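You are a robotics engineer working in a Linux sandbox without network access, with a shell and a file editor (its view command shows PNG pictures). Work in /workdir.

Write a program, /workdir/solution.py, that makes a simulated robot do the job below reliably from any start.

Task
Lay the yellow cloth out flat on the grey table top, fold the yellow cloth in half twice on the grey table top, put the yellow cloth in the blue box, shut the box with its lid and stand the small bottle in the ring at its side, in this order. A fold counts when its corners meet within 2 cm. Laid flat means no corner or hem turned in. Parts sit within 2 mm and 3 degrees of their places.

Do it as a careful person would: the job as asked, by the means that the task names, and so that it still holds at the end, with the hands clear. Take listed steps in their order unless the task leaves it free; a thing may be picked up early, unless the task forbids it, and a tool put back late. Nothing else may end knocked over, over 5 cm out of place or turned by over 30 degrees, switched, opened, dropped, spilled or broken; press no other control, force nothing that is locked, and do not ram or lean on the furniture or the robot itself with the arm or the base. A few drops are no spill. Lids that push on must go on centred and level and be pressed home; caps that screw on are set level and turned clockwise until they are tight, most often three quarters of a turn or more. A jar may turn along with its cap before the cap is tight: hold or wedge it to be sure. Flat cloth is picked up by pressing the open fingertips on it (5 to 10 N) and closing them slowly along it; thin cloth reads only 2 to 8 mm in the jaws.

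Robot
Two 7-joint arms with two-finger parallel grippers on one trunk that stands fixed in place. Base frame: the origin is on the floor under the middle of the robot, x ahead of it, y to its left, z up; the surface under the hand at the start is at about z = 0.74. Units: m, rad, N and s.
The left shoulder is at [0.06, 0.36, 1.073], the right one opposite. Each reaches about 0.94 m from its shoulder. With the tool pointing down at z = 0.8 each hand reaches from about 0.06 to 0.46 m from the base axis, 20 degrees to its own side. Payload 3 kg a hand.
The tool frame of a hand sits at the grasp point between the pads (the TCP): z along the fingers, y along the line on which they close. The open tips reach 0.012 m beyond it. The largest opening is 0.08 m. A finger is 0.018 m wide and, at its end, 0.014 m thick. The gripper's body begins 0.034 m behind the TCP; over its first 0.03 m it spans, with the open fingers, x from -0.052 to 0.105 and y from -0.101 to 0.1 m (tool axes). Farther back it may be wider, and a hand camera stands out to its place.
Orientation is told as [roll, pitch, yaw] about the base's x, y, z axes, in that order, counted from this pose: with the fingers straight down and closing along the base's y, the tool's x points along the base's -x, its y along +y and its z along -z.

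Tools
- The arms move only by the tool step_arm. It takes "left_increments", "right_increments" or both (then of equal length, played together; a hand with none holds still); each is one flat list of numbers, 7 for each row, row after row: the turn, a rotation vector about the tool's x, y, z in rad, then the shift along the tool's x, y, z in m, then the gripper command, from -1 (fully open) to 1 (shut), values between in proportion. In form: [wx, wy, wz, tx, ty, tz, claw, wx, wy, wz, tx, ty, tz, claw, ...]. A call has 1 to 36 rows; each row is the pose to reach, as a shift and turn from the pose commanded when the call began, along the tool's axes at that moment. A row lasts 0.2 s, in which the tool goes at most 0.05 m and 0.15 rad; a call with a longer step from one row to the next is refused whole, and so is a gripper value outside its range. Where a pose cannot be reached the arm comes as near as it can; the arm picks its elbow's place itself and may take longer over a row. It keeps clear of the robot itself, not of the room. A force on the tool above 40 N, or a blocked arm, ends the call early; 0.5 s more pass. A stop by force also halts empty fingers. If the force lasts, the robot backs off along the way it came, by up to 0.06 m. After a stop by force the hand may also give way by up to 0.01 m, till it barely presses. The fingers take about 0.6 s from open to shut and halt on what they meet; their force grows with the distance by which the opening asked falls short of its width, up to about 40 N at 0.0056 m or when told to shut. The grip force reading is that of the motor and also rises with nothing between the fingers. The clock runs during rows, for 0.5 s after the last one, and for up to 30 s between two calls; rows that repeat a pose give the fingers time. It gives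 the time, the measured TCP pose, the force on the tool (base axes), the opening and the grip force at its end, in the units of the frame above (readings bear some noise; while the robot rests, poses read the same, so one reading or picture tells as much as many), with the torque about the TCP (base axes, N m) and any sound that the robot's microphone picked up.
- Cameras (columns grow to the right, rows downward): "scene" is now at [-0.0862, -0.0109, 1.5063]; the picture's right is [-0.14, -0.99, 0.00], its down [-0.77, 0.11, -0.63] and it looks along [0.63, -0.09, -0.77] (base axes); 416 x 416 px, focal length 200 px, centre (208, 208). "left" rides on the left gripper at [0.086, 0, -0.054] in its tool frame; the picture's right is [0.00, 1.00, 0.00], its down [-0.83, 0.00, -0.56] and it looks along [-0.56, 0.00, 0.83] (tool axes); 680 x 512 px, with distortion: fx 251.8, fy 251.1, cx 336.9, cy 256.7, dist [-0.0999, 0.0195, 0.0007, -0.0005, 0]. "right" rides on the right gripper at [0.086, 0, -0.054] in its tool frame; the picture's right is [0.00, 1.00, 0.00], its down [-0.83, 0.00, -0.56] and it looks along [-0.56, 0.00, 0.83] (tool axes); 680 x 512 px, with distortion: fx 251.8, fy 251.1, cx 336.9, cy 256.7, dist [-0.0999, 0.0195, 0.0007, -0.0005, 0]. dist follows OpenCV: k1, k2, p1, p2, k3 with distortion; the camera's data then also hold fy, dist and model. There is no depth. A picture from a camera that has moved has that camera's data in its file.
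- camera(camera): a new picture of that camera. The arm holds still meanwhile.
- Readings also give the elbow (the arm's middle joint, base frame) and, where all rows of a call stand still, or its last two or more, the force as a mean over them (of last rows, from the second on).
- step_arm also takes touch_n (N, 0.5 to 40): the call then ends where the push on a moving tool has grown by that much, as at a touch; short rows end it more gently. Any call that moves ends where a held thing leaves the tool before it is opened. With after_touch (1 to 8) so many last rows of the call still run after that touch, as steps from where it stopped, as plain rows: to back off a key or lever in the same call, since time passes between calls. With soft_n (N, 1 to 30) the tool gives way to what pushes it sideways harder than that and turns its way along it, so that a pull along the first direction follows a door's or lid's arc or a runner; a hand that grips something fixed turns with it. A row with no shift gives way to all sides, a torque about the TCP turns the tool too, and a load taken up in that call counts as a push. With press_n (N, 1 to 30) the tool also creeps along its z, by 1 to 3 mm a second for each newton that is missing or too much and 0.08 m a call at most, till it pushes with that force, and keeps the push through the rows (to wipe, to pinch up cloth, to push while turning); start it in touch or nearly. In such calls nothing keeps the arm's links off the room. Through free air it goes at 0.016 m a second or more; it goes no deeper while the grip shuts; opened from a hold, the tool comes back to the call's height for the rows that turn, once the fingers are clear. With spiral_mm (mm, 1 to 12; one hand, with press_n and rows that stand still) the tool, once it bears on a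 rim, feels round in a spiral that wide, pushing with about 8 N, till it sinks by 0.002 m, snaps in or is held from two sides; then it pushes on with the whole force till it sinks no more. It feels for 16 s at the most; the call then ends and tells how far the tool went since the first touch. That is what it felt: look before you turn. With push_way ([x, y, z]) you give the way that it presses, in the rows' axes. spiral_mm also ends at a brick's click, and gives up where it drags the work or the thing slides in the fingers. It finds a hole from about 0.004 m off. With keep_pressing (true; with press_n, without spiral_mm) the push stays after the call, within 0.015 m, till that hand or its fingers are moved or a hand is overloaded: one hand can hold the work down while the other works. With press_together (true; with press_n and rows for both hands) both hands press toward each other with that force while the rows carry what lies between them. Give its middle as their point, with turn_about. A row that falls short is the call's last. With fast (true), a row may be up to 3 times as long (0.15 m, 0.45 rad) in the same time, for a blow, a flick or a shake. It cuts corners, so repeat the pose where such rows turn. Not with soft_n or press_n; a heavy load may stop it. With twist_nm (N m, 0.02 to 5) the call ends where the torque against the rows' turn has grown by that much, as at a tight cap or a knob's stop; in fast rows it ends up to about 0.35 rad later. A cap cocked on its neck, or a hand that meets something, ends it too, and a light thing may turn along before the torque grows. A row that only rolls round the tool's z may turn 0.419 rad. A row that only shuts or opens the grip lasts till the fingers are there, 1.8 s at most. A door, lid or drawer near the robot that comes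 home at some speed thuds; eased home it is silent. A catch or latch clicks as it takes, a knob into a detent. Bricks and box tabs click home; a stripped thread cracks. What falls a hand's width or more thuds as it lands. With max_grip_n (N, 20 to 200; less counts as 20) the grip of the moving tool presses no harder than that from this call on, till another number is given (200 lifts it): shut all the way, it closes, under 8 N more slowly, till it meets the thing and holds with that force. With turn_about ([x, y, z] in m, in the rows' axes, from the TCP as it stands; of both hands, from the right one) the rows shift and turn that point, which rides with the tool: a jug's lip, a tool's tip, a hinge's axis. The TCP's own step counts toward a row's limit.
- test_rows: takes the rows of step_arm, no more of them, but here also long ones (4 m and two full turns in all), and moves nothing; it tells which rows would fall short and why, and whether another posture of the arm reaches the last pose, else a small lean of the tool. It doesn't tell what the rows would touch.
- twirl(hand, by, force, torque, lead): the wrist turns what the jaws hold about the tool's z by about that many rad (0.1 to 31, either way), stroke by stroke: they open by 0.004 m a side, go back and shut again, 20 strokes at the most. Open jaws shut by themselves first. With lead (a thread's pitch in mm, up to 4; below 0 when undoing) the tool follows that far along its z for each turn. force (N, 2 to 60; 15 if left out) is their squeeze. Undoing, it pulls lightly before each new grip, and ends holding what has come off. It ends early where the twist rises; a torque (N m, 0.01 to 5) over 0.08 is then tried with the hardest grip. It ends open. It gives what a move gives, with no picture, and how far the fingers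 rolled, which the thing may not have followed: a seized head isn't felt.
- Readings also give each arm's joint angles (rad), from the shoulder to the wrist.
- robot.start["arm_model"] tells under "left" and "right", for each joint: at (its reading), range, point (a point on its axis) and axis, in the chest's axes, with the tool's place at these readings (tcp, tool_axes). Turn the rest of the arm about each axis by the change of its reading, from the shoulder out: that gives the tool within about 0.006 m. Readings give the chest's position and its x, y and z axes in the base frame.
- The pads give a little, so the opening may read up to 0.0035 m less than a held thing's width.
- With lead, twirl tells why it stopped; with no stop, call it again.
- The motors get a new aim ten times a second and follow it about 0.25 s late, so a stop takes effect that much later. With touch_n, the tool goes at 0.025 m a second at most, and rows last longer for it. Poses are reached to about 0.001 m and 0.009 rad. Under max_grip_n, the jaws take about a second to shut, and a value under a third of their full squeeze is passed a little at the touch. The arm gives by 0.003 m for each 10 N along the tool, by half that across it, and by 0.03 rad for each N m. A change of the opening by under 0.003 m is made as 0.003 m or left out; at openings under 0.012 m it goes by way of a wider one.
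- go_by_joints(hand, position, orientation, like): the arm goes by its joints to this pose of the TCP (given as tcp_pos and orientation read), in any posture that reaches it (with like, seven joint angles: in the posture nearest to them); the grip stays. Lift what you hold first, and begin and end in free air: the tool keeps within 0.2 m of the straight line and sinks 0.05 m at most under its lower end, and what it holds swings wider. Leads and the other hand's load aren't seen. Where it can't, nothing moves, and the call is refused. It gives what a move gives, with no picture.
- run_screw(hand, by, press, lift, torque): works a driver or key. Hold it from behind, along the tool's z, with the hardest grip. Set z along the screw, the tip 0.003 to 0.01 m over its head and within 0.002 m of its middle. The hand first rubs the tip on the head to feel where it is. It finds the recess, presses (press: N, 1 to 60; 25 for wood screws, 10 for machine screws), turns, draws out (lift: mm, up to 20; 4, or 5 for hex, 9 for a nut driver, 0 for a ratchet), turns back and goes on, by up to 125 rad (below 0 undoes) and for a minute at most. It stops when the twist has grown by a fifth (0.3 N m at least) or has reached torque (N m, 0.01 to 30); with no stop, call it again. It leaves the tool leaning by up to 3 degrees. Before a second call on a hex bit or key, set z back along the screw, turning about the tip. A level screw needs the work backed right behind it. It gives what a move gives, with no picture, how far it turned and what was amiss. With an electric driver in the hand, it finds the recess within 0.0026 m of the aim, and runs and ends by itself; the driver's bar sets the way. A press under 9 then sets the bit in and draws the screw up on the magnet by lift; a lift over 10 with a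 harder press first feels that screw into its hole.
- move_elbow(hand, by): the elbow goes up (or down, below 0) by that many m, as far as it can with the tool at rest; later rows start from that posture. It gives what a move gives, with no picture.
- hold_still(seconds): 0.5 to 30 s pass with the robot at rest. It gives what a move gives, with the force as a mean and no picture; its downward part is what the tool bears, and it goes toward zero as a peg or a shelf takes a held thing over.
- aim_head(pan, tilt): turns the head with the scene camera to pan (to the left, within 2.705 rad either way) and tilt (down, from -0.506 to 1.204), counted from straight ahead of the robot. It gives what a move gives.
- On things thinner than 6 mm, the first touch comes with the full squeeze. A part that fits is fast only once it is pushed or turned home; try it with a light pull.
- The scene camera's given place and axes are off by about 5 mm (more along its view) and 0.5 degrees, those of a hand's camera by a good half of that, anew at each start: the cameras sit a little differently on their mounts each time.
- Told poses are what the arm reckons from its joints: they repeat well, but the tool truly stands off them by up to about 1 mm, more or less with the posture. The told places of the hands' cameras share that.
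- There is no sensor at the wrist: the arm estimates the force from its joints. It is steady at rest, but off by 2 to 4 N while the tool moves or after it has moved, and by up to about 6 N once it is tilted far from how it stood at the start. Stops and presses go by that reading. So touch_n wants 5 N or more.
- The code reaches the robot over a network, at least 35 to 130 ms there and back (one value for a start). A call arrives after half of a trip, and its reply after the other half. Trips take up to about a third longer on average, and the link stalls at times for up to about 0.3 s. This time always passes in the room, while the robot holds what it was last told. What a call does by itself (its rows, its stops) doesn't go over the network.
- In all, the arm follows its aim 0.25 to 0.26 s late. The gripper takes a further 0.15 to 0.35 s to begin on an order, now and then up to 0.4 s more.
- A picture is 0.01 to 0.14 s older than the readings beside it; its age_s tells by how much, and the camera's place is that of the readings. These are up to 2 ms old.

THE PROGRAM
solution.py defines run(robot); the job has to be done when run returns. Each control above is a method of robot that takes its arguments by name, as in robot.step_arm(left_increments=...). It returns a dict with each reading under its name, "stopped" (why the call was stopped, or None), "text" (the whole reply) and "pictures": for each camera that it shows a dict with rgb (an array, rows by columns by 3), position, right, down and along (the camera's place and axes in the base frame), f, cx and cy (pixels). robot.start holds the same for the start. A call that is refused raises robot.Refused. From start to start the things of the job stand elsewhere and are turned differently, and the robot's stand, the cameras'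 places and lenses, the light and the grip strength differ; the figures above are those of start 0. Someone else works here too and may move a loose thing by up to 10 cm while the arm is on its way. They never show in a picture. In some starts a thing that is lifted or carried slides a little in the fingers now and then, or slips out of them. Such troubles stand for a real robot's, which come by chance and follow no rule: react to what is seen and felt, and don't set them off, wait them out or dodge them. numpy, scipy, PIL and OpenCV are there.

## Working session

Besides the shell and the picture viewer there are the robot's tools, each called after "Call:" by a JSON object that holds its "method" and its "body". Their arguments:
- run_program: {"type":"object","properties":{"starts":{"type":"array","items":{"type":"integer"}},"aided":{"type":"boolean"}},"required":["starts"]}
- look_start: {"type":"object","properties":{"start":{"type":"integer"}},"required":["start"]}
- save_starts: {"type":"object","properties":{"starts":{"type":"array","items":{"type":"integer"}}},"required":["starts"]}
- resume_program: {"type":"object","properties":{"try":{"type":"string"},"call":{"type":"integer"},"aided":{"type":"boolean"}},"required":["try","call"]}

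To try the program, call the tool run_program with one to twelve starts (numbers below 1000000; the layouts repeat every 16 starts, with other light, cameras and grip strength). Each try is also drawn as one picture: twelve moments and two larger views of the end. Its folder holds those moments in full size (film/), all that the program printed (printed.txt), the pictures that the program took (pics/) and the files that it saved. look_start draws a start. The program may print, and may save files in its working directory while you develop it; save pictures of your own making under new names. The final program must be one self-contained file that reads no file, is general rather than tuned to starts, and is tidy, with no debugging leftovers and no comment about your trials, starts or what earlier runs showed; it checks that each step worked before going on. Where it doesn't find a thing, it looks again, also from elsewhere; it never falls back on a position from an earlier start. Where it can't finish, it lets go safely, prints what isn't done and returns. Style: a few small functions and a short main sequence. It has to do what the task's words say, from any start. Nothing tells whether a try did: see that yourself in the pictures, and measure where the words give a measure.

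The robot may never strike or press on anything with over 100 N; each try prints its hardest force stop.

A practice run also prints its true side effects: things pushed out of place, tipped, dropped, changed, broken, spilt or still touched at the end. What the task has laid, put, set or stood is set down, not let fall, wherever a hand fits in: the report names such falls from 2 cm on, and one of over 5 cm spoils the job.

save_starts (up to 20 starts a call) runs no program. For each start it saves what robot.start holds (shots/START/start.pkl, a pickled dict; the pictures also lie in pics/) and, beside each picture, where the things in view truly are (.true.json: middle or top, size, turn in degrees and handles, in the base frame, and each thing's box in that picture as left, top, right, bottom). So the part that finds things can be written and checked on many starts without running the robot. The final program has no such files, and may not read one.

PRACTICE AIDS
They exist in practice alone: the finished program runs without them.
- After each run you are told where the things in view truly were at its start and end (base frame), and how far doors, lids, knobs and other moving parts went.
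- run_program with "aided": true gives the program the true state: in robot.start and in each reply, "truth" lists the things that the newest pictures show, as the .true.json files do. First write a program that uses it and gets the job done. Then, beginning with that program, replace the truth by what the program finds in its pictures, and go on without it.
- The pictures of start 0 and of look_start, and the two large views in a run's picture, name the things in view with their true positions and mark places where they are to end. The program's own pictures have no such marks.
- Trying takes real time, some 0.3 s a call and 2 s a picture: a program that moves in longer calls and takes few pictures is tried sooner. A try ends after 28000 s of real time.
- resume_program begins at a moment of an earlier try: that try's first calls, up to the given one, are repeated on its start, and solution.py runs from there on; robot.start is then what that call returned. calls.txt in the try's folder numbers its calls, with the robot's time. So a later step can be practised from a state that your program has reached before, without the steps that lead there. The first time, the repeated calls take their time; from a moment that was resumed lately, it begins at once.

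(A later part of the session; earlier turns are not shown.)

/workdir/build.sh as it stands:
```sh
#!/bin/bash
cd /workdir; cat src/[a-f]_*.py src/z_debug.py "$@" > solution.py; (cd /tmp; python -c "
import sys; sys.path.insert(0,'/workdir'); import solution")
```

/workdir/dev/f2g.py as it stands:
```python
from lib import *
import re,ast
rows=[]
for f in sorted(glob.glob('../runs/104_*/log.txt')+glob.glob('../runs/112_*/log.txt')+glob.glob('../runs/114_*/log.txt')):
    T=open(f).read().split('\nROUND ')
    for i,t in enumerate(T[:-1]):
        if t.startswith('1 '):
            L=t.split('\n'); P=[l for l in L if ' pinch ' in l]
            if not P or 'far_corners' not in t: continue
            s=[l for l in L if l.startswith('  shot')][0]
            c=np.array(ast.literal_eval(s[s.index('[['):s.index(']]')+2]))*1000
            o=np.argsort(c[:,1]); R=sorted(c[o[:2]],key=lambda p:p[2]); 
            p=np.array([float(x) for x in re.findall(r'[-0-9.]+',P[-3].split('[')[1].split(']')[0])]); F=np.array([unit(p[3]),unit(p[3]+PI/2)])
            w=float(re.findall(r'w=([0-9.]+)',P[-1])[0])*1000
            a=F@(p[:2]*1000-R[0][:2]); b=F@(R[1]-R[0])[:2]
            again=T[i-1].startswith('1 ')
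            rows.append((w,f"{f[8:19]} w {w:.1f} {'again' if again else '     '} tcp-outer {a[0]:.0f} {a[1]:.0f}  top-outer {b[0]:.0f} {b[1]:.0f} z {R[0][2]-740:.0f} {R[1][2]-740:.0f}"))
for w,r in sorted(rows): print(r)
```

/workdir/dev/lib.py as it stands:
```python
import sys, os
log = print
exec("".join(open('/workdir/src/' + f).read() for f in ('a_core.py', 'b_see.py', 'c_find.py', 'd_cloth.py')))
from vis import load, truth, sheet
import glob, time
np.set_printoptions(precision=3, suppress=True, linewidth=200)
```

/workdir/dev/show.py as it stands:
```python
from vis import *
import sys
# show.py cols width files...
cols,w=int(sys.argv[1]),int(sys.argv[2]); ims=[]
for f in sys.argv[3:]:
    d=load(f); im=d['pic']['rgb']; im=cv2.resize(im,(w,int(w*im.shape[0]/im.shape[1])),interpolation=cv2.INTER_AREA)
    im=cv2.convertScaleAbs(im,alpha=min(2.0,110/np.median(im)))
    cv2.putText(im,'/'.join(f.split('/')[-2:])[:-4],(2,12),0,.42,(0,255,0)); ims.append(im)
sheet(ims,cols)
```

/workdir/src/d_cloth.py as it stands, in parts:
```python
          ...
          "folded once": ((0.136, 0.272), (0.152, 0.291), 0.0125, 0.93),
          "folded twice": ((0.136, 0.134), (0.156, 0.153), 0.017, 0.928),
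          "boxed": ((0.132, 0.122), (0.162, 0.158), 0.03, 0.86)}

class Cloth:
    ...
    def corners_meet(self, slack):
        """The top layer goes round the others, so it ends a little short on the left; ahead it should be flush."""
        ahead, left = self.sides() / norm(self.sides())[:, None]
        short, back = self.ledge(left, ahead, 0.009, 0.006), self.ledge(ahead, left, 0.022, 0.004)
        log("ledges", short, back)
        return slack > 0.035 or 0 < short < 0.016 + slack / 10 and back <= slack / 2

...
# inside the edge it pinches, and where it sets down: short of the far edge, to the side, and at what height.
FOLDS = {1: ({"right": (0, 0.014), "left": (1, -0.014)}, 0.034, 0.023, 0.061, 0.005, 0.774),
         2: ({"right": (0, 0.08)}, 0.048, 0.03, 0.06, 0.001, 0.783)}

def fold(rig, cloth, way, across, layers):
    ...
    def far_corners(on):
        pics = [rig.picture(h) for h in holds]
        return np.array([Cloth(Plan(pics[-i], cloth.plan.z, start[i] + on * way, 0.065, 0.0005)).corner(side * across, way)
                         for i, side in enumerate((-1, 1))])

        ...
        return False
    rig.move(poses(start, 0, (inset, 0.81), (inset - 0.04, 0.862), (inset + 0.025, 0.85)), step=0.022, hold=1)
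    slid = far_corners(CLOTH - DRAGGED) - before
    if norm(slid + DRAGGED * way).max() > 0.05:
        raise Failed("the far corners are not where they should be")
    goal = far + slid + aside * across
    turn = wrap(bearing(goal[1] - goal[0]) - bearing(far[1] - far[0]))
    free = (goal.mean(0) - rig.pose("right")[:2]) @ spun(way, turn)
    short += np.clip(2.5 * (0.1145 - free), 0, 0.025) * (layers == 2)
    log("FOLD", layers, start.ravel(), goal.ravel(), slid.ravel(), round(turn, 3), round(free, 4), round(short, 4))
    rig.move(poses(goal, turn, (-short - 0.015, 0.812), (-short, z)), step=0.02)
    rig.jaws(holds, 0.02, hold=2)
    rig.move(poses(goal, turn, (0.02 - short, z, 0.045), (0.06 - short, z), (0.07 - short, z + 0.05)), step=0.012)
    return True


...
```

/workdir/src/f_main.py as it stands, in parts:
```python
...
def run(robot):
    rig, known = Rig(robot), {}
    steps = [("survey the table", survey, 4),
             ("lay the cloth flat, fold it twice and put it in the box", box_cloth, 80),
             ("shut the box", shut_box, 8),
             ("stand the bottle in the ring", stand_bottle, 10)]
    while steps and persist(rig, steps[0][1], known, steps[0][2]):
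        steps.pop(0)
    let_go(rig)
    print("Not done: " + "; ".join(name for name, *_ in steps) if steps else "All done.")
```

```bash
cd /workdir/dev; cat f1.py; python f1.py ../runs/114_* | head -80; python f2g.py ../runs/114_* | head -70
```

```text
from vis import *
import sys,re
# f1.py rundirs : first-fold errors
ims=[]
for r in sys.argv[1:]:
    L=open(r+'/log.txt').read().split('\n')
    for i,l in enumerate(L):
        if l.startswith('FOLD 1'):
            n=lambda l:int(l.split()[1])
            before=[n(x) for x in L[:i] if x.startswith('  shot') and 'view_cloth' in x][-1]
            mid=[n(x) for x in L[:i] if x.startswith('  shot')][-1]
            after=[n(x) for x in L[i:] if x.startswith('  shot') and 'view_cloth' in x]
            if not after: continue
            f=lambda k:glob.glob(f'{r}/s{k:03d}*')[0]
            c0,cm,c1=[np.array(truth(load(f(k)),'yellow cloth')['own_corners'])*1000 for k in (before,mid,after[0])]
            d=c0[:,:2]-c0[:,:2].mean(0); o=[int(np.argmax(d@w)) for w in ([-1,-1],[1,-1],[1,1],[-1,1])]
            c0,cm,c1=c0[o],cm[o],c1[o]
            v=np.array([float(x) for x in re.findall(r'-?\d+\.\d*',l)])[:8].reshape(4,2)[[1,0,3,2]]*1000
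            w=[x for x in L[:i] if ' pinch ' in x][-1]
            I=lambda a:str(np.round(a).astype(int)).replace('  ',' ').replace('[ ','[')
            print(r[-11:],after[0],'T-B R',I((c1[0]-c1[1])),'L',I((c1[3]-c1[2])),'| start err R',I(v[1]-c0[0,:2]),'L',I(v[0]-c0[3,:2]),'goal err R',I(v[3]-cm[1,:2]),'L',I(v[2]-cm[2,:2]),'B moved',I(c1[1,:2]-cm[1,:2]),I(c1[2,:2]-cm[2,:2]),re.findall(r'w=([0-9.]+)',w))
            a=(c0[1]+c0[2]-c0[0]-c0[3])[:2]; a/=np.linalg.norm(a); F=np.array([a,[-a[1],a[0]]])
            print('     turn %.1f'%np.degrees(np.arctan2(a[1],a[0])),'B slide R',I(F@(cm[1]-c0[1])[:2]),'L',I(F@(cm[2]-c0[2])[:2]),'hand move R',I(F@(v[3]-v[1])),'L',I(F@(v[2]-v[0])),'T mid R',I(cm[0]-c0[0]),'L',I(cm[3]-c0[3]))
            ims.append(f(after[0]))
open('/tmp/files','w').write(' '.join(ims))
114_start25 31 T-B R [3 9 6] L [-2 3 14] | start err R [2 -1] L [4 1] goal err R [3 4] L [5 4] B moved [0 0] [1 -1] ['0.0041', '0.0041']
     turn -1.3 B slide R [-109  1] L [-111  -1] hand move R [168  6] L [167  3] T mid R [38 -1 80] L [45 -1 81]
114_start25 53 T-B R [15 9 11] L [-2 5 13] | start err R [2 0] L [4 1] goal err R [4 3] L [5 5] B moved [1 -1] [0 -1] ['0.0041', '0.0041']
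     turn 1.1 B slide R [-108  2] L [-105  0] hand move R [165  6] L [168  2] T mid R [41 0 80] L [45 0 80]
114_start25 74 T-B R [8 9 14] L [-4 2 17] | start err R [2 0] L [4 1] goal err R [2 4] L [4 5] B moved [1 0] [0 0] ['0.0041', '0.0043']
     turn -0.1 B slide R [-110  -1] L [-105  -2] hand move R [165  3] L [172  1] T mid R [40 0 80] L [45 -1 81]
114_start25 93 T-B R [14 11 9] L [2 3 5] | start err R [2 0] L [3 2] goal err R [8 2] L [6 5] B moved [1 -1] [2 -1] ['0.0041', '0.0041']
     turn 0.0 B slide R [-113  1] L [-112  0] hand move R [168  4] L [168  4] T mid R [40 0 81] L [41 0 80]
114_start25 111 T-B R [6 6 4] L [-1 3 6] | start err R [2 0] L [3 2] goal err R [2 4] L [4 6] B moved [0 -1] [6 -3] ['0.0041', '0.0043']
     turn -0.1 B slide R [-109  3] L [-113  1] hand move R [163  7] L [166  5] T mid R [41 0 78] L [44 0 80]
114_start26 24 T-B R [7 9 9] L [0 8 6] | start err R [0 0] L [-1 2] goal err R [2 6] L [6 8] B moved [0 0] [0 0] ['0.0029', '0.004']
     turn -1.0 B slide R [-114  0] L [-117  -1] hand move R [165  5] L [165  6] T mid R [39 -2 83] L [39 0 81]
114_start26 47 T-B R [5 8 12] L [0 6 6] | start err R [0 -1] L [0 2] goal err R [2 3] L [12 9] B moved [1 0] [3 2] ['0.0042', '0.004']
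     turn 0.1 B slide R [-113  0] L [-116  -1] hand move R [166  4] L [169  6] T mid R [37 6 86] L [38 -1 80]
114_start27 25 T-B R [7 10 6] L [-2 5 14] | start err R [1 -1] L [2 1] goal err R [4 3] L [7 5] B moved [0 0] [0 0] ['0.0044', '0.0044']
     turn -0.9 B slide R [-112  0] L [-115  0] hand move R [167  6] L [167  3] T mid R [39 0 80] L [40 -1 81]
114_start28 20 T-B R [-6 12 16] L [-9 3 13] | start err R [0 -1] L [-2 1] goal err R [0 5] L [0 6] B moved [0 0] [0 0] ['0.0045', '0.0038']
     turn 0.3 B slide R [-111  0] L [-113  -2] hand move R [166  4] L [166  5] T mid R [39 6 84] L [45 3 90]
114_start28 44 T-B R [-4 8 18] L [-11 -2 18] | start err R [-1 -2] L [-1 1] goal err R [0 4] L [-3 7] B moved [0 -1] [-3 2] ['0.0042', '0.0035']
     turn 0.2 B slide R [-113  -9] L [-99 -11] hand move R [165 -3] L [177 -5] T mid R [38 6 84] L [46 -1 87]
114_start28 62 T-B R [9 16 7] L [-4 5 15] | start err R [-1 -1] L [-1 1] goal err R [0 4] L [-1 6] B moved [0 -1] [2 0] ['0.0038', '0.0042']
     turn 0.4 B slide R [-113  -2] L [-104  -4] hand move R [164  1] L [173  3] T mid R [38 5 82] L [37 -7 80]
114_start28 89 T-B R [-6 9 20] L [-8 3 13] | start err R [-1 -2] L [-2 1] goal err R [-2 5] L [1 7] B moved [0 0] [0 1] ['0.0042', '0.0038']
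     turn -0.3 B slide R [-110  -5] L [-104  -6] hand move R [166  2] L [176  0] T mid R [40 6 84] L [44 -2 88]
114_start28 117 T-B R [2 12 14] L [-13  6 14] | start err R [-1 -2] L [-1 0] goal err R [1 5] L [1 4] B moved [0 0] [-1 0] ['0.0042', '0.0042']
     turn -0.8 B slide R [-112  -3] L [-106  -6] hand move R [164  3] L [173 -1] T mid R [37 0 83] L [37 -6 82]
114_start28 143 T-B R [6 12 9] L [-5 1 9] | start err R [-2 -2] L [-1 1] goal err R [1 3] L [-1 4] B moved [0 -1] [3 -2] ['0.0042', '0.0042']
     turn 0.6 B slide R [-112  -3] L [-103  -5] hand move R [167  1] L [173  0] T mid R [35 0 85] L [37 -5 81]
114_start31 18 T-B R [7 10 5] L [-2 5 6] | start err R [1 0] L [1 1] goal err R [1 6] L [2 6] B moved [0 0] [0 0] ['0.0043', '0.004']
     turn -0.3 B slide R [-111  0] L [-112  0] hand move R [168  6] L [164  6] T mid R [42 1 82] L [41 -1 79]
114_start31 49 T-B R [4 13 12] L [-7 5 11] | start err R [1 -1] L [0 2] goal err R [0 7] L [1 6] B moved [0 0] [0 0] ['0.0043', '0.0042']
     turn -0.3 B slide R [-110  1] L [-112  0] hand move R [166  8] L [164  6] T mid R [42 0 81] L [39 1 81]
114_start31 64 T-B R [1 11 11] L [-12  6 13] | start err R [-1 1] L [1 3] goal err R [2 5] L [3 7] B moved [0 0] [-1 0] ['0.0044', '0.0043']
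     turn 0.1 B slide R [-109  -1] L [-105  -4] hand move R [170  1] L [174  3] T mid R [46 1 91] L [38 -6 80]
114_start33 19 T-B R [7 12 8] L [-7 7 14] | start err R [3 0] L [2 -1] goal err R [1 6] L [1 6] B moved [0 0] [0 0] ['0.0042', '0.0046']
     turn -0.6 B slide R [-109  -1] L [-106  -3] hand move R [168  3] L [169  6] T mid R [43 1 82] L [43 -1 82]
114_start33 34 T-B R [10 9 13] L [0 5 8] | start err R [3 0] L [2 1] goal err R [2 6] L [6 6] B moved [-4 -3] [24 -8] ['0.0038', '0.0042']
     turn 0.0 B slide R [-108  0] L [-111  0] hand move R [168  6] L [169  6] T mid R [46 -1 80] L [41 0 80]
114_start33 53 T-B R [12 12 5] L [-2 6 10] | start err R [3 0] L [2 1] goal err R [3 6] L [3 7] B moved [0 0] [2 -1] ['0.0038', '0.0042']
     turn 0.2 B slide R [-112  0] L [-113  -1] hand move R [165  6] L [165  6] T mid R [44 0 81] L [42 0 79]
114_start33 68 T-B R [12 15 5] L [-1 6 6] | start err R [3 -1] L [2 0] goal err R [3 7] L [3 5] B moved [2 1] [1 -1] ['0.0042', '0.0042']
     turn -0.5 B slide R [-109  -1] L [-110  -1] hand move R [168  6] L [168  6] T mid R [43 0 80] L [43 0 79]
114_start33 89 T-B R [-30 11 25] L [-61 14 12] | start err R [3 -1] L [2 0] goal err R [4 6] L [2 5] B moved [-8 -5] [34 -10] ['0.0038', '0.0042']
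     turn 0.4 B slide R [-114  0] L [-110  -2] hand move R [162  6] L [168  4] T mid R [43 1 79] L [44 1 80]
114_start33 103 T-B R [14 10 11] L [-1 4 5] | start err R [3 0] L [3 1] goal err R [4 6] L [2 5] B moved [-1 0] [4 -2] ['0.0042', '0.0042']
     turn 0.9 B slide R [-111  0] L [-111  -1] hand move R [166  5] L [166  5] T mid R [47 0 80] L [46 1 80]
114_start33 126 T-B R [6 9 15] L [0 5 10] | start err R [4 -2] L [2 0] goal err R [7 5] L [3 5] B moved [0 -1] [2 -1] ['0.0042', '0.0038']
     turn -0.3 B slide R [-112  -1] L [-113  -1] hand move R [168  6] L [164  4] T mid R [46 0 80] L [44 0 81]
114_start34 17 T-B R [1 7 6] L [-1 6 6] | start err R [0 0] L [-2 1] goal err R [0 8] L [2 9] B moved [0 0] [0 0] ['0.0036', '0.0031']
     turn -1.0 B slide R [-114  -8] L [-101 -11] hand move R [162 -1] L [177 -1] T mid R [37 0 82] L [46 -2 88]
114_start34 45 T-B R [12 13 9] L [-12  4 15] | start err R [0 0] L [-1 2] goal err R [7 4] L [-1 7] B moved [1 -1] [-1 0] ['0.0038', '0.004']
     turn 0.3 B slide R [-109  4] L [-112  1] hand move R [172  7] L [164  7] T mid R [39 2 81] L [36 -5 85]
114_start34 62 T-B R [14 13 7] L [-8 6 11] | start err R [0 0] L [-2 0] goal err R [1 6] L [-2 6] B moved [0 0] [-2 2] ['0.0046', '0.0036']
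     turn 0.0 B slide R [-116  1] L [-115  -1] hand move R [163  6] L [162  5] T mid R [39 0 78] L [45 -1 91]
114_start34 77 T-B R [12 16 10] L [-6 7 14] | start err R [-1 0] L [-1 2] goal err R [0 8] L [-2 6] B moved [-1 0] [2 -1] ['0.0038', '0.0047']
     turn 0.5 B slide R [-114  1] L [-113  0] hand move R [163  8] L [164  5] T mid R [39 3 80] L [37 -5 82]
114_start34 101 T-B R [3 11 8] L [-6 9 10] | start err R [0 -1] L [-1 1] goal err R [1 5] L [8 12] B moved [0 0] [2 3] ['0.0046', '0.0046']
     turn -1.1 B slide R [-114  0] L [-115  -1] hand move R [163  8] L [167  8] T mid R [37 5 83] L [37 -1 86]
114_start35 20 T-B R [4 12 15] L [-5 4 15] | start err R [2 -2] L [1 -1] goal err R [1 4] L [2 3] B moved [0 0] [0 0] ['0.004', '0.0042']
     turn -0.4 B slide R [-111  0] L [-109  -1] hand move R [166  4] L [165  5] T mid R [39 0 81] L [40 0 82]
114_start36 23 T-B R [4 9 11] L [-5 4 13] | start err R [2 -2] L [1 1] goal err R [2 4] L [2 7] B moved [0 0] [0 1] ['0.0042', '0.0042']
     turn -0.5 B slide R [-110  1] L [-112  -1] hand move R [167  4] L [167  8] T mid R [44 1 80] L [40 1 79]
114_start36 49 T-B R [13 11 2] L [-3 5 7] | start err R [1 0] L [1 1] goal err R [2 5] L [3 5] B moved [0 0] [0 0] ['0.0046', '0.0042']
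     turn 1.2 B slide R [-108  3] L [-112  2] hand move R [168  8] L [167  7] T mid R [41 1 83] L [42 2 81]
114_start36 66 T-B R [11 12 4] L [-3 7 8] | start err R [0 -1] L [0 3] goal err R [5 6] L [2 7] B moved [1 0] [-1 1] ['0.0042', '0.0042']
     turn 0.3 B slide R [-112  1] L [-111  0] hand move R [169  6] L [165  6] T mid R [41 0 81] L [42 2 79]
114_start36 89 T-B R [5 9 4] L [0 4 11] | start err R [2 -1] L [0 1] goal err R [2 6] L [1 6] B moved [0 -1] [-2 0] ['0.0042', '0.0042']
     turn -0.6 B slide R [-114  0] L [-115  0] hand move R [163  7] L [162  4] T mid R [40 -1 78] L [41 0 80]
114_start38 24 T-B R [4 8 13] L [-2 5 8] | start err R [-1 -2] L [-1 2] goal err R [3 2] L [0 8] B moved [0 0] [-2 1] ['0.0039', '0.0039']
     turn 0.5 B slide R [-119  -1] L [-116  -2] hand move R [161  3] L [163  4] T mid R [39 5 79] L [42 1 85]
114_start38 37 T-B R [12 12 5] L [-6 4 13] | start err R [0 -2] L [0 1] goal err R [4 3] L [5 8] B moved [-1 -1] [0 0] ['0.0039', '0.0039']
     turn 2.1 B slide R [-112  -1] L [-110  -2] hand move R [168  5] L [168  3] T mid R [40 3 83] L [40 -4 80]
114_start38 64 T-B R [11 13 13] L [-5 6 5] | start err R [0 -3] L [0 2] goal err R [3 2] L [4 7] B moved [0 -1] [-1 0] ['0.0039', '0.0035']
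     turn 0.2 B slide R [-111  1] L [-111  0] hand move R [170  6] L [171  6] T mid R [41 1 82] L [36 0 81]
114_start38 77 T-B R [4 10 17] L [-6 5 5] | start err R [0 -4] L [-1 2] goal err R [4 1] L [8 7] B moved [0 0] [0 0] ['0.0039', '0.0039']
     turn -0.3 B slide R [-102  -1] L [-103  -1] hand move R [168  5] L [179  4] T mid R [40 -1 81] L [45 -1 87]
114_start34 w 4.0       tcp-outer -59 33  top-outer 1 7 z 3 9
112_start14 w 4.1       tcp-outer -57 36  top-outer 0 9 z 3 9
114_start26 w 4.2       tcp-outer -50 35  top-outer 7 9 z 3 12
114_start31 w 4.2       tcp-outer -51 37  top-outer 5 13 z 3 15
114_start34 w 4.2       tcp-outer -54 36  top-outer 3 11 z 4 12
114_start25 w 4.6       tcp-outer -51 31  top-outer 6 6 z 3 7
114_start33 w 4.6       tcp-outer -47 36  top-outer 6 9 z 3 18
114_start33 w 4.6       tcp-outer -48 35  top-outer 7 12 z 3 11
114_start34 w 4.8 again tcp-outer -53 36  top-outer 3 8 z 3 8
114_start36 w 4.8       tcp-outer -52 34  top-outer 5 9 z 3 7
114_start33 w 4.9       tcp-outer -43 38  top-outer 13 14 z 3 8
114_start25 w 5.1       tcp-outer -42 34  top-outer 15 8 z 3 14
114_start33 w 5.3       tcp-outer -44 36  top-outer 13 11 z 4 9
114_start33 w 5.3 again tcp-outer -43 40  top-outer 10 14 z 3 8
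114_start36 w 5.3       tcp-outer -51 32  top-outer 4 9 z 3 14
114_start25 w 5.4       tcp-outer -45 33  top-outer 8 9 z 3 17
114_start26 w 5.7       tcp-outer -50 35  top-outer 5 8 z 3 15
114_start33 w 5.9       tcp-outer -39 37  top-outer 15 9 z 3 14
114_start31 w 6.0       tcp-outer -48 36  top-outer 8 10 z 3 8
114_start34 w 6.1       tcp-outer -45 37  top-outer 15 12 z 3 10
114_start34 w 6.1       tcp-outer -45 42  top-outer 13 15 z 4 14
114_start36 w 6.5       tcp-outer -45 38  top-outer 12 11 z 4 8
114_start33 w 6.6       tcp-outer -45 36  top-outer 10 9 z 3 16
114_start25 w 6.7       tcp-outer -41 36  top-outer 14 11 z 7 16
114_start25 w 6.7       tcp-outer -52 31  top-outer 3 9 z 4 10
114_start36 w 6.9       tcp-outer -44 35  top-outer 14 10 z 3 5
114_start38 w 7.0       tcp-outer -45 36  top-outer 13 11 z 4 9
112_start23 w 7.1       tcp-outer -55 32  top-outer 3 6 z 3 10
112_start14 w 7.2 again tcp-outer -53 38  top-outer 1 12 z 3 8
112_start17 w 7.2       tcp-outer -55 30  top-outer 3 10 z 6 11
114_start33 w 7.3 again tcp-outer -42 37  top-outer 10 10 z 5 11
114_start34 w 7.4 again tcp-outer -44 41  top-outer 14 15 z 3 8
104_start10 w 7.6       tcp-outer -40 43  top-outer 19 16 z 3 14
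104_start11 w 7.7       tcp-outer -51 34  top-outer 5 12 z 3 8
114_start33 w 7.7 again tcp-outer -43 38  top-outer 6 16 z 3 17
114_start35 w 7.7       tcp-outer -49 34  top-outer 4 12 z 3 18
104_start10 w 7.8       tcp-outer -46 35  top-outer 6 12 z 3 16
112_start13 w 7.8       tcp-outer -59 33  top-outer 3 10 z 3 15
112_start16 w 7.8       tcp-outer -49 32  top-outer 5 8 z 3 17
114_start38 w 7.8       tcp-outer -52 31  top-outer 4 8 z 3 16
112_start15 w 8.0       tcp-outer -57 31  top-outer 0 5 z 6 11
114_start28 w 8.0       tcp-outer -56 32  top-outer -4 8 z 5 23
114_start28 w 8.0       tcp-outer -58 31  top-outer -6 9 z 3 23
114_start33 w 8.0 again tcp-outer -39 38  top-outer 14 11 z 3 8
114_start33 w 8.0 again tcp-outer -40 36  top-outer 11 8 z 3 14
114_start33 w 8.0 again tcp-outer -46 31  top-outer 6 5 z 3 8
112_start17 w 8.1       tcp-outer -59 32  top-outer -4 6 z 4 13
114_start25 w 8.1 again tcp-outer -47 33  top-outer 5 10 z 3 7
114_start26 w 8.1 again tcp-outer -52 33  top-outer 5 9 z 3 12
114_start34 w 8.1 again tcp-outer -45 36  top-outer 6 13 z 4 13
114_start34 w 8.1 again tcp-outer -52 36  top-outer 3 8 z 4 8
114_start38 w 8.2       tcp-outer -46 35  top-outer 12 12 z 4 17
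112_start17 w 8.3       tcp-outer -57 35  top-outer -0 5 z 3 14
114_start28 w 8.3       tcp-outer -58 32  top-outer -6 12 z 3 19
114_start26 w 8.4 again tcp-outer -53 32  top-outer 5 2 z 3 10
112_start17 w 8.5       tcp-outer -58 31  top-outer -4 3 z 4 12
112_start21 w 8.5       tcp-outer -54 31  top-outer -3 10 z 5 20
114_start31 w 8.5 again tcp-outer -43 29  top-outer 9 0 z 4 14
112_start16 w 8.6       tcp-outer -52 31  top-outer 3 6 z 7 14
112_start19 w 8.6       tcp-outer -50 29  top-outer 2 6 z 3 15
112_start24 w 8.6       tcp-outer -55 28  top-outer 3 1 z 5 10
114_start31 w 8.6 again tcp-outer -49 35  top-outer 6 6 z 3 7
114_start38 w 8.6       tcp-outer -47 32  top-outer 4 10 z 3 20
114_start31 w 8.7       tcp-outer -51 33  top-outer 1 11 z 8 19
104_start9/ w 8.9       tcp-outer -49 32  top-outer 6 11 z 3 17
112_start24 w 8.9       tcp-outer -52 30  top-outer 4 5 z 3 8
112_start24 w 8.9       tcp-outer -57 32  top-outer -1 4 z 3 16
104_start12 w 9.0       tcp-outer -50 30  top-outer 0 10 z 5 23
104_start4/ w 9.0       tcp-outer -52 35  top-outer 3 13 z 4 17
104_start6/ w 9.0       tcp-outer -56 30  top-outer -6 11 z 7 22
```

```bash
cd /workdir/dev; grep -n -E "^(ROUND 2|measures boxed|measures folded twice|ledges)" ../runs/114_start28/log.txt | cut -c1-170; grep -h "measures boxed" ../runs/11[24]_*/log.txt | cut -c1-120; f=$(awk '/^  shot/{s=$2} /^measures boxed/{print s}' ../runs/114_start28/log.txt); echo $f; python show.py 2 680 $(for n in $f; do ls ../runs/114_start28/s$(printf %03d $n)*; done)
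```

```text
151:ROUND 2 286 PACK 14 [ 4 -8 22] [-2  6 14] [-4  2  9] [ 4 -2  3]
152:measures folded twice [0.146 0.142] [0.0072 0.0036 0.0104 0.0042] 0.956
153:ledges 0.0125 0.0
179:ROUND 2 334 PACK 15 [  2 -12  26] [-2  3 19] [-2 -1 13] [2 1 7]
180:measures boxed [0.16  0.128] [0.0094 0.0076 0.0163 0.0262] 0.846
331:ROUND 2 620 PACK 23 [  0 -14  21] [ -3 -12   9] [-4 10  3] [  4 -10   3]
332:measures folded twice [0.1495 0.153 ] [0.0101 0.0057 0.0192 0.0164] 0.899
730:ROUND 2 1408 PACK 25 [  0 -10  26] [-6 16  9] [-2  0  8] [2 0 3]
731:measures folded twice [0.1502 0.151 ] [0.012  0.0043 0.0136 0.0113] 0.898
976:ROUND 2 1937 PACK 21 [-3  6 21] [-3 16 15] [-5  4  9] [ 5 -4  6]
977:measures folded twice [0.149  0.1479] [0.0099 0.0037 0.0171 0.0151] 0.908
1216:ROUND 2 2412 PACK 10 [-6 -4 22] [-2  6 15] [-2  0 10] [2 0 3]
1217:measures folded twice [0.1442 0.1423] [0.0089 0.0053 0.0058 0.0052] 0.942
1218:ledges 0.0105 0.0
1244:ROUND 2 2462 PACK 15 [-8 -1 25] [-6  9 17] [-2  4 13] [ 2 -4  7]
1245:measures boxed [0.1539 0.126 ] [0.0091 0.0044 0.0108 0.0185] 0.876
1246:ledges 0.0085 0.0
measures boxed [0.1452 0.1472] [0.0079 0.0105 0.0044 0.0087] 0.92
measures boxed [0.1389 0.1413] [0.0062 0.008  0.0052 0.0073] 0.923
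measures boxed [0.1501 0.1465] [0.0043 0.0151 0.0108 0.0158] 0.902
measures boxed [0.1377 0.1509] [0.0106 0.0055 0.0093 0.0073] 0.924
measures boxed [0.1596 0.1229] [0.0095 0.0167 0.0183 0.0077] 0.873
measures boxed [0.1422 0.146 ] [0.007  0.0061 0.0088 0.0084] 0.932
measures boxed [0.1444 0.1426] [0.0058 0.0067 0.0146 0.0061] 0.932
measures boxed [0.1473 0.1421] [0.0044 0.0092 0.0066 0.0147] 0.931
measures boxed [0.1432 0.1437] [0.0077 0.01   0.0054 0.0021] 0.934
measures boxed [0.1435 0.1439] [0.0076 0.0062 0.0028 0.0075] 0.944
measures boxed [0.1398 0.1474] [0.0127 0.0066 0.0056 0.0043] 0.914
measures boxed [0.16  0.128] [0.0094 0.0076 0.0163 0.0262] 0.846
measures boxed [0.1539 0.126 ] [0.0091 0.0044 0.0108 0.0185] 0.876
measures boxed [0.1409 0.1434] [0.0092 0.0063 0.0061 0.0097] 0.926
measures boxed [0.1401 0.1404] [0.0102 0.0037 0.0047 0.0057] 0.943
measures boxed [0.1393 0.1478] [0.0096 0.0085 0.0048 0.0044] 0.929
measures boxed [0.1454 0.1441] [0.0086 0.0083 0.0067 0.012 ] 0.908
measures boxed [0.1442 0.138 ] [0.0022 0.009  0.0088 0.006 ] 0.92
measures boxed [0.1399 0.1461] [0.0061 0.0042 0.006  0.0091] 0.935
29 152
```

View /tmp/m.png

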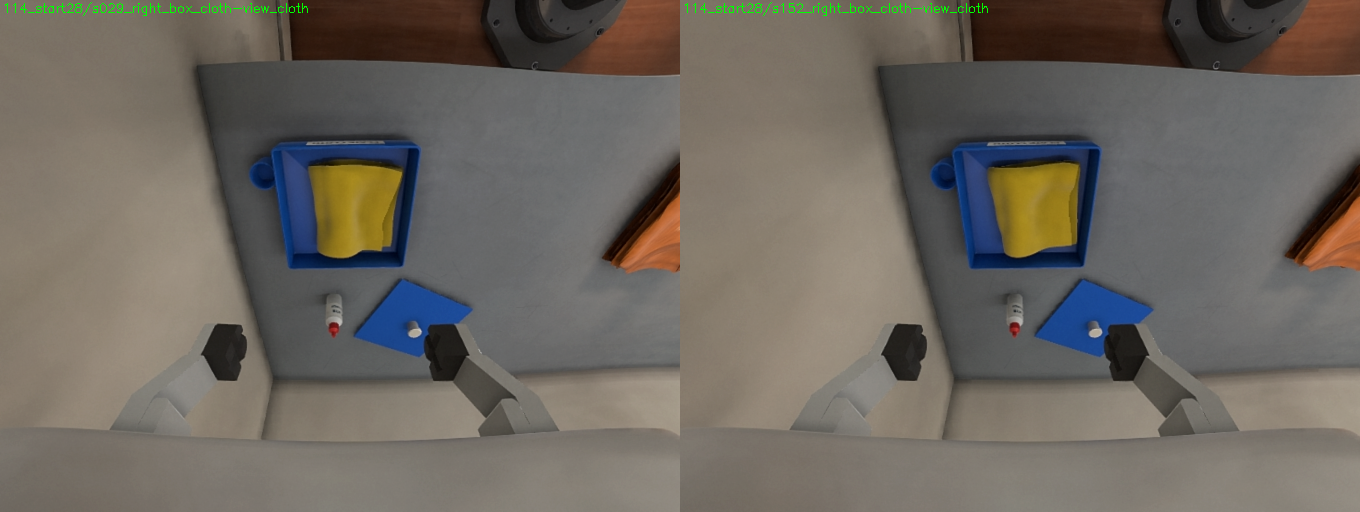

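```bash
cd /workdir; cp -r src src_bak_1120; python - <<'E'
import re
p='src/d_cloth.py'; s=open(p).read()
def rep(a,b):
    global s
    assert s.count(a)==1,(a,s.count(a)); s=s.replace(a,b)
rep('(0.156, 0.153), 0.017, 0.928)','(0.156, 0.153), 0.0142, 0.915)')
rep('((0.132, 0.122), (0.162, 0.158), 0.03, 0.86)','((0.132, 0.119), (0.165, 0.158), 0.03, 0.835)')
rep('back <= slack / 2','back <= 0.005 + slack / 2')
rep('0.034, 0.023, 0.061, 0.005, 0.774)','0.034, 0.023, 0.0625, 0.005, 0.774)')
rep('0.048, 0.03, 0.06, 0.001, 0.783)','0.048, 0.0275, 0.0595, 0.0045, 0.783)')
rep('start[i] + on * way, 0.065, 0.0005)','start[i] + on * way, 0.09, 0.0005)')
rep('np.clip(2.5 * (0.1145 - free), 0, 0.025)','np.clip(2.3 * (0.119 - free), 0, 0.025)')
open(p,'w').write(s)
p='src/f_main.py'; s=open(p).read()
rep('box_cloth, 80','box_cloth, 150')
open(p,'w').write(s)
E
ls dev/ | tr '\n' ' '; grep -l "FOLD 2" runs/1[01]*/log.txt | sed 's/_start.*//' | sort | uniq -c; cd dev; python f2f.py ../runs/112_* ../runs/104_* | head -50
```

```text
ca.sh colstat.py crop.py e10.py e11.py e12.py e13.py e14.py e15.py e16.py e17.py e18.py e19.py e20.py e21.py e22.py e23.py e24.py e25.py e26.py e27.py e28.py e29.py e30.py e31.py e32.py e33.py e34.py e35.py e8.py e9.py f1.py f2.py f2b.py f2c.py f2d.py f2e.py f2f.py f2g.py folds.py kin.py lg.sh lib.py meas.py moments.py mont.py old packs.py pinches.py pinchpics.py res.sh sd.py show.py side.py step.py step2.py step3.py step4.py step5.py sum.sh t1.py t2.py t3.py t4.py t5.py t6.py t7.py t8.py views.py vis.py       6 runs/104
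      9 runs/112
     10 runs/114
112_start13 27 0.1161 0.0695 strip R (2,10,12) L (-3,2,10) mid outer (60,-5,-16) inner (54,-21,-1) end (3,-20,24) (-1,4,16) (-1,0,10) d 23 0.0078
112_start14 40 0.1195 0.06 strip R (1,12,5) L (-3,4,8) mid outer (46,-25,-26) inner (47,-25,-6) end (-2,-10,28) (-2,2,26) (-2,2,14) d 12 0.0072
112_start15 20 0.1137 0.0815 strip R (0,5,5) L (-2,-1,13) mid outer (49,-27,-18) inner (43,-31,-5) end (4,-28,23) (2,-2,19) (0,-2,12) d 26 0.008
112_start16 25 0.1265 0.06 strip R (5,8,14) L (-7,0,16) mid outer (47,-11,-10) inner (49,-28,-10) end (-6,-8,23) (-8,20,9) (-2,0,9) d 28 0.0078
112_start16 40 0.1113 0.09 strip R (3,6,7) L (-7,-2,15) mid outer (40,-26,-25) inner (49,-24,-7) end (-6,-20,22) (-8,2,21) (-2,0,14) d 22 0.0086
112_start17 19 0.1106 0.09 strip R (-4,6,9) L (-3,2,6) mid outer (50,-23,-39) inner (49,-25,-19) end (6,-32,18) (-10,0,16) (-2,0,11) d 33 0.0081
112_start17 44 0.1236 0.06 strip R (3,10,5) L (-15,4,9) mid outer (53,-4,-8) inner (47,-25,-7) end (3,-15,21) (-2,12,13) (-7,2,9) d 27 0.0072
112_start17 59 0.1184 0.06 strip R (-4,3,8) L (-3,0,6) mid outer (46,-34,-16) inner (43,-34,-9) end (2,0,21) (-4,22,10) (-2,-1,9) d 22 0.0085
112_start17 76 0.1101 0.09 strip R (0,5,11) L (-1,2,5) mid outer (55,-25,-29) inner (57,-25,-15) end (8,-19,23) (2,-3,14) (0,1,8) d 16 0.0083
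112_start19 23 0.1196 0.06 strip R (2,6,12) L (-3,2,6) mid outer (46,-26,-15) inner (50,-20,-1) end (-4,-6,22) (-6,8,18) (-2,2,8) d 14 0.0086
112_start21 25 0.1211 0.06 strip R (-3,10,15) L (-9,-1,15) mid outer (50,-22,-27) inner (45,-28,-6) end (0,-8,20) (-6,6,13) (-4,0,9) d 15 0.0085
112_start23 25 0.1165 0.0676 strip R (3,6,7) L (-1,2,6) mid outer (67,-8,-38) inner (58,-16,-17) end (4,-22,29) (-2,-2,17) (0,1,11) d 20 0.0071
112_start24 34 0.1171 0.0646 strip R (3,1,5) L (3,-1,8) mid outer (51,-22,-20) inner (55,-21,-12) end (4,-8,21) (2,14,17) (2,-2,9) d 23 0.0086
112_start24 53 0.1106 0.09 strip R (-5,3,10) L (4,-1,7) mid outer (43,-34,-26) inner (46,-28,-5) end (15,-35,20) (0,-3,17) (2,-1,11) d 32 0.0092
112_start24 72 0.1105 0.09 strip R (4,5,5) L (0,-1,6) mid outer (42,-28,-34) inner (44,-28,-22) end (-4,-32,21) (-12,0,20) (0,0,9) d 32 0.0089
112_start24 90 0.1156 0.0722 strip R (-1,4,13) L (2,1,7) mid outer (43,-34,-28) inner (45,-30,-17) end (8,-19,24) (0,3,16) (2,0,11) d 22 0.0089
104_start10 20 0.1103 0.09 strip R (18,17,11) L (-9,10,6) mid outer (43,-15,-43) inner (56,-27,-13) end (0,-96,29) (10,-76,46) (-4,5,14) d 20 0.0076
104_start10 33 0.1269 0.06 strip R (5,12,13) L (-7,7,7) mid outer (46,-22,-16) inner (39,-24,5) end (-4,-2,21) (-3,13,14) (-3,4,9) d 15 0.0078
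104_start11 19 0.1261 0.06 strip R (5,12,5) L (-15,7,5) mid outer (47,-18,-19) inner (46,-26,2) end (0,-8,22) (-2,4,17) (-8,4,8) d 13 0.0077
104_start12 21 0.1163 0.0684 strip R (0,10,18) L (-7,2,14) mid outer (48,-18,-18) inner (42,-26,6) end (4,-13,21) (4,3,13) (-2,1,8) d 16 0.009
/104_start4 33 0.1241 0.06 strip R (2,13,13) L (-12,7,16) mid outer (52,-18,-25) inner (54,-17,-5) end (3,-6,20) (1,7,14) (-5,4,9) d 13 0.009
/104_start6 25 0.1234 0.06 strip R (-6,11,15) L (-17,5,14) mid outer (49,-28,-18) inner (50,-23,-2) end (6,-8,19) (3,3,12) (-7,3,10) d 11 0.009
/104_start9 27 0.1259 0.06 strip R (5,11,14) L (-14,2,14) mid outer (46,-16,-27) inner (52,-19,-1) end (-1,-6,24) (1,4,15) (-6,2,10) d 11 0.0089
```

```bash
cd /workdir; sed -i 's/0.048, 0.0275, 0.0595, 0.0045/0.048, 0.0275, 0.06, 0.0045/; s/2.3 \* (0.119 - free)/2.3 * (0.12 - free)/' src/d_cloth.py; ./build.sh; diff src_bak_1120/d_cloth.py src/d_cloth.py; df -h /workdir | tail -1
```

```text
8,9c8,9
<           "folded twice": ((0.136, 0.134), (0.156, 0.153), 0.017, 0.928),
<           "boxed": ((0.132, 0.122), (0.162, 0.158), 0.03, 0.86)}
---
>           "folded twice": ((0.136, 0.134), (0.156, 0.153), 0.0142, 0.915),
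>           "boxed": ((0.132, 0.119), (0.165, 0.158), 0.03, 0.835)}
58c58
<         return slack > 0.035 or 0 < short < 0.016 + slack / 10 and back <= slack / 2
---
>         return slack > 0.035 or 0 < short < 0.016 + slack / 10 and back <= 0.005 + slack / 2
247,248c247,248
< FOLDS = {1: ({"right": (0, 0.014), "left": (1, -0.014)}, 0.034, 0.023, 0.061, 0.005, 0.774),
<          2: ({"right": (0, 0.08)}, 0.048, 0.03, 0.06, 0.001, 0.783)}
---
> FOLDS = {1: ({"right": (0, 0.014), "left": (1, -0.014)}, 0.034, 0.023, 0.0625, 0.005, 0.774),
>          2: ({"right": (0, 0.08)}, 0.048, 0.0275, 0.06, 0.0045, 0.783)}
265c265
<         return np.array([Cloth(Plan(pics[-i], cloth.plan.z, start[i] + on * way, 0.065, 0.0005)).corner(side * across, way)
---
>         return np.array([Cloth(Plan(pics[-i], cloth.plan.z, start[i] + on * way, 0.09, 0.0005)).corner(side * across, way)
282c282
<     short += np.clip(2.5 * (0.1145 - free), 0, 0.025) * (layers == 2)
---
>     short += np.clip(2.3 * (0.12 - free), 0, 0.025) * (layers == 2)
/dev/vda        252G  8.5G   73G  11% /
```

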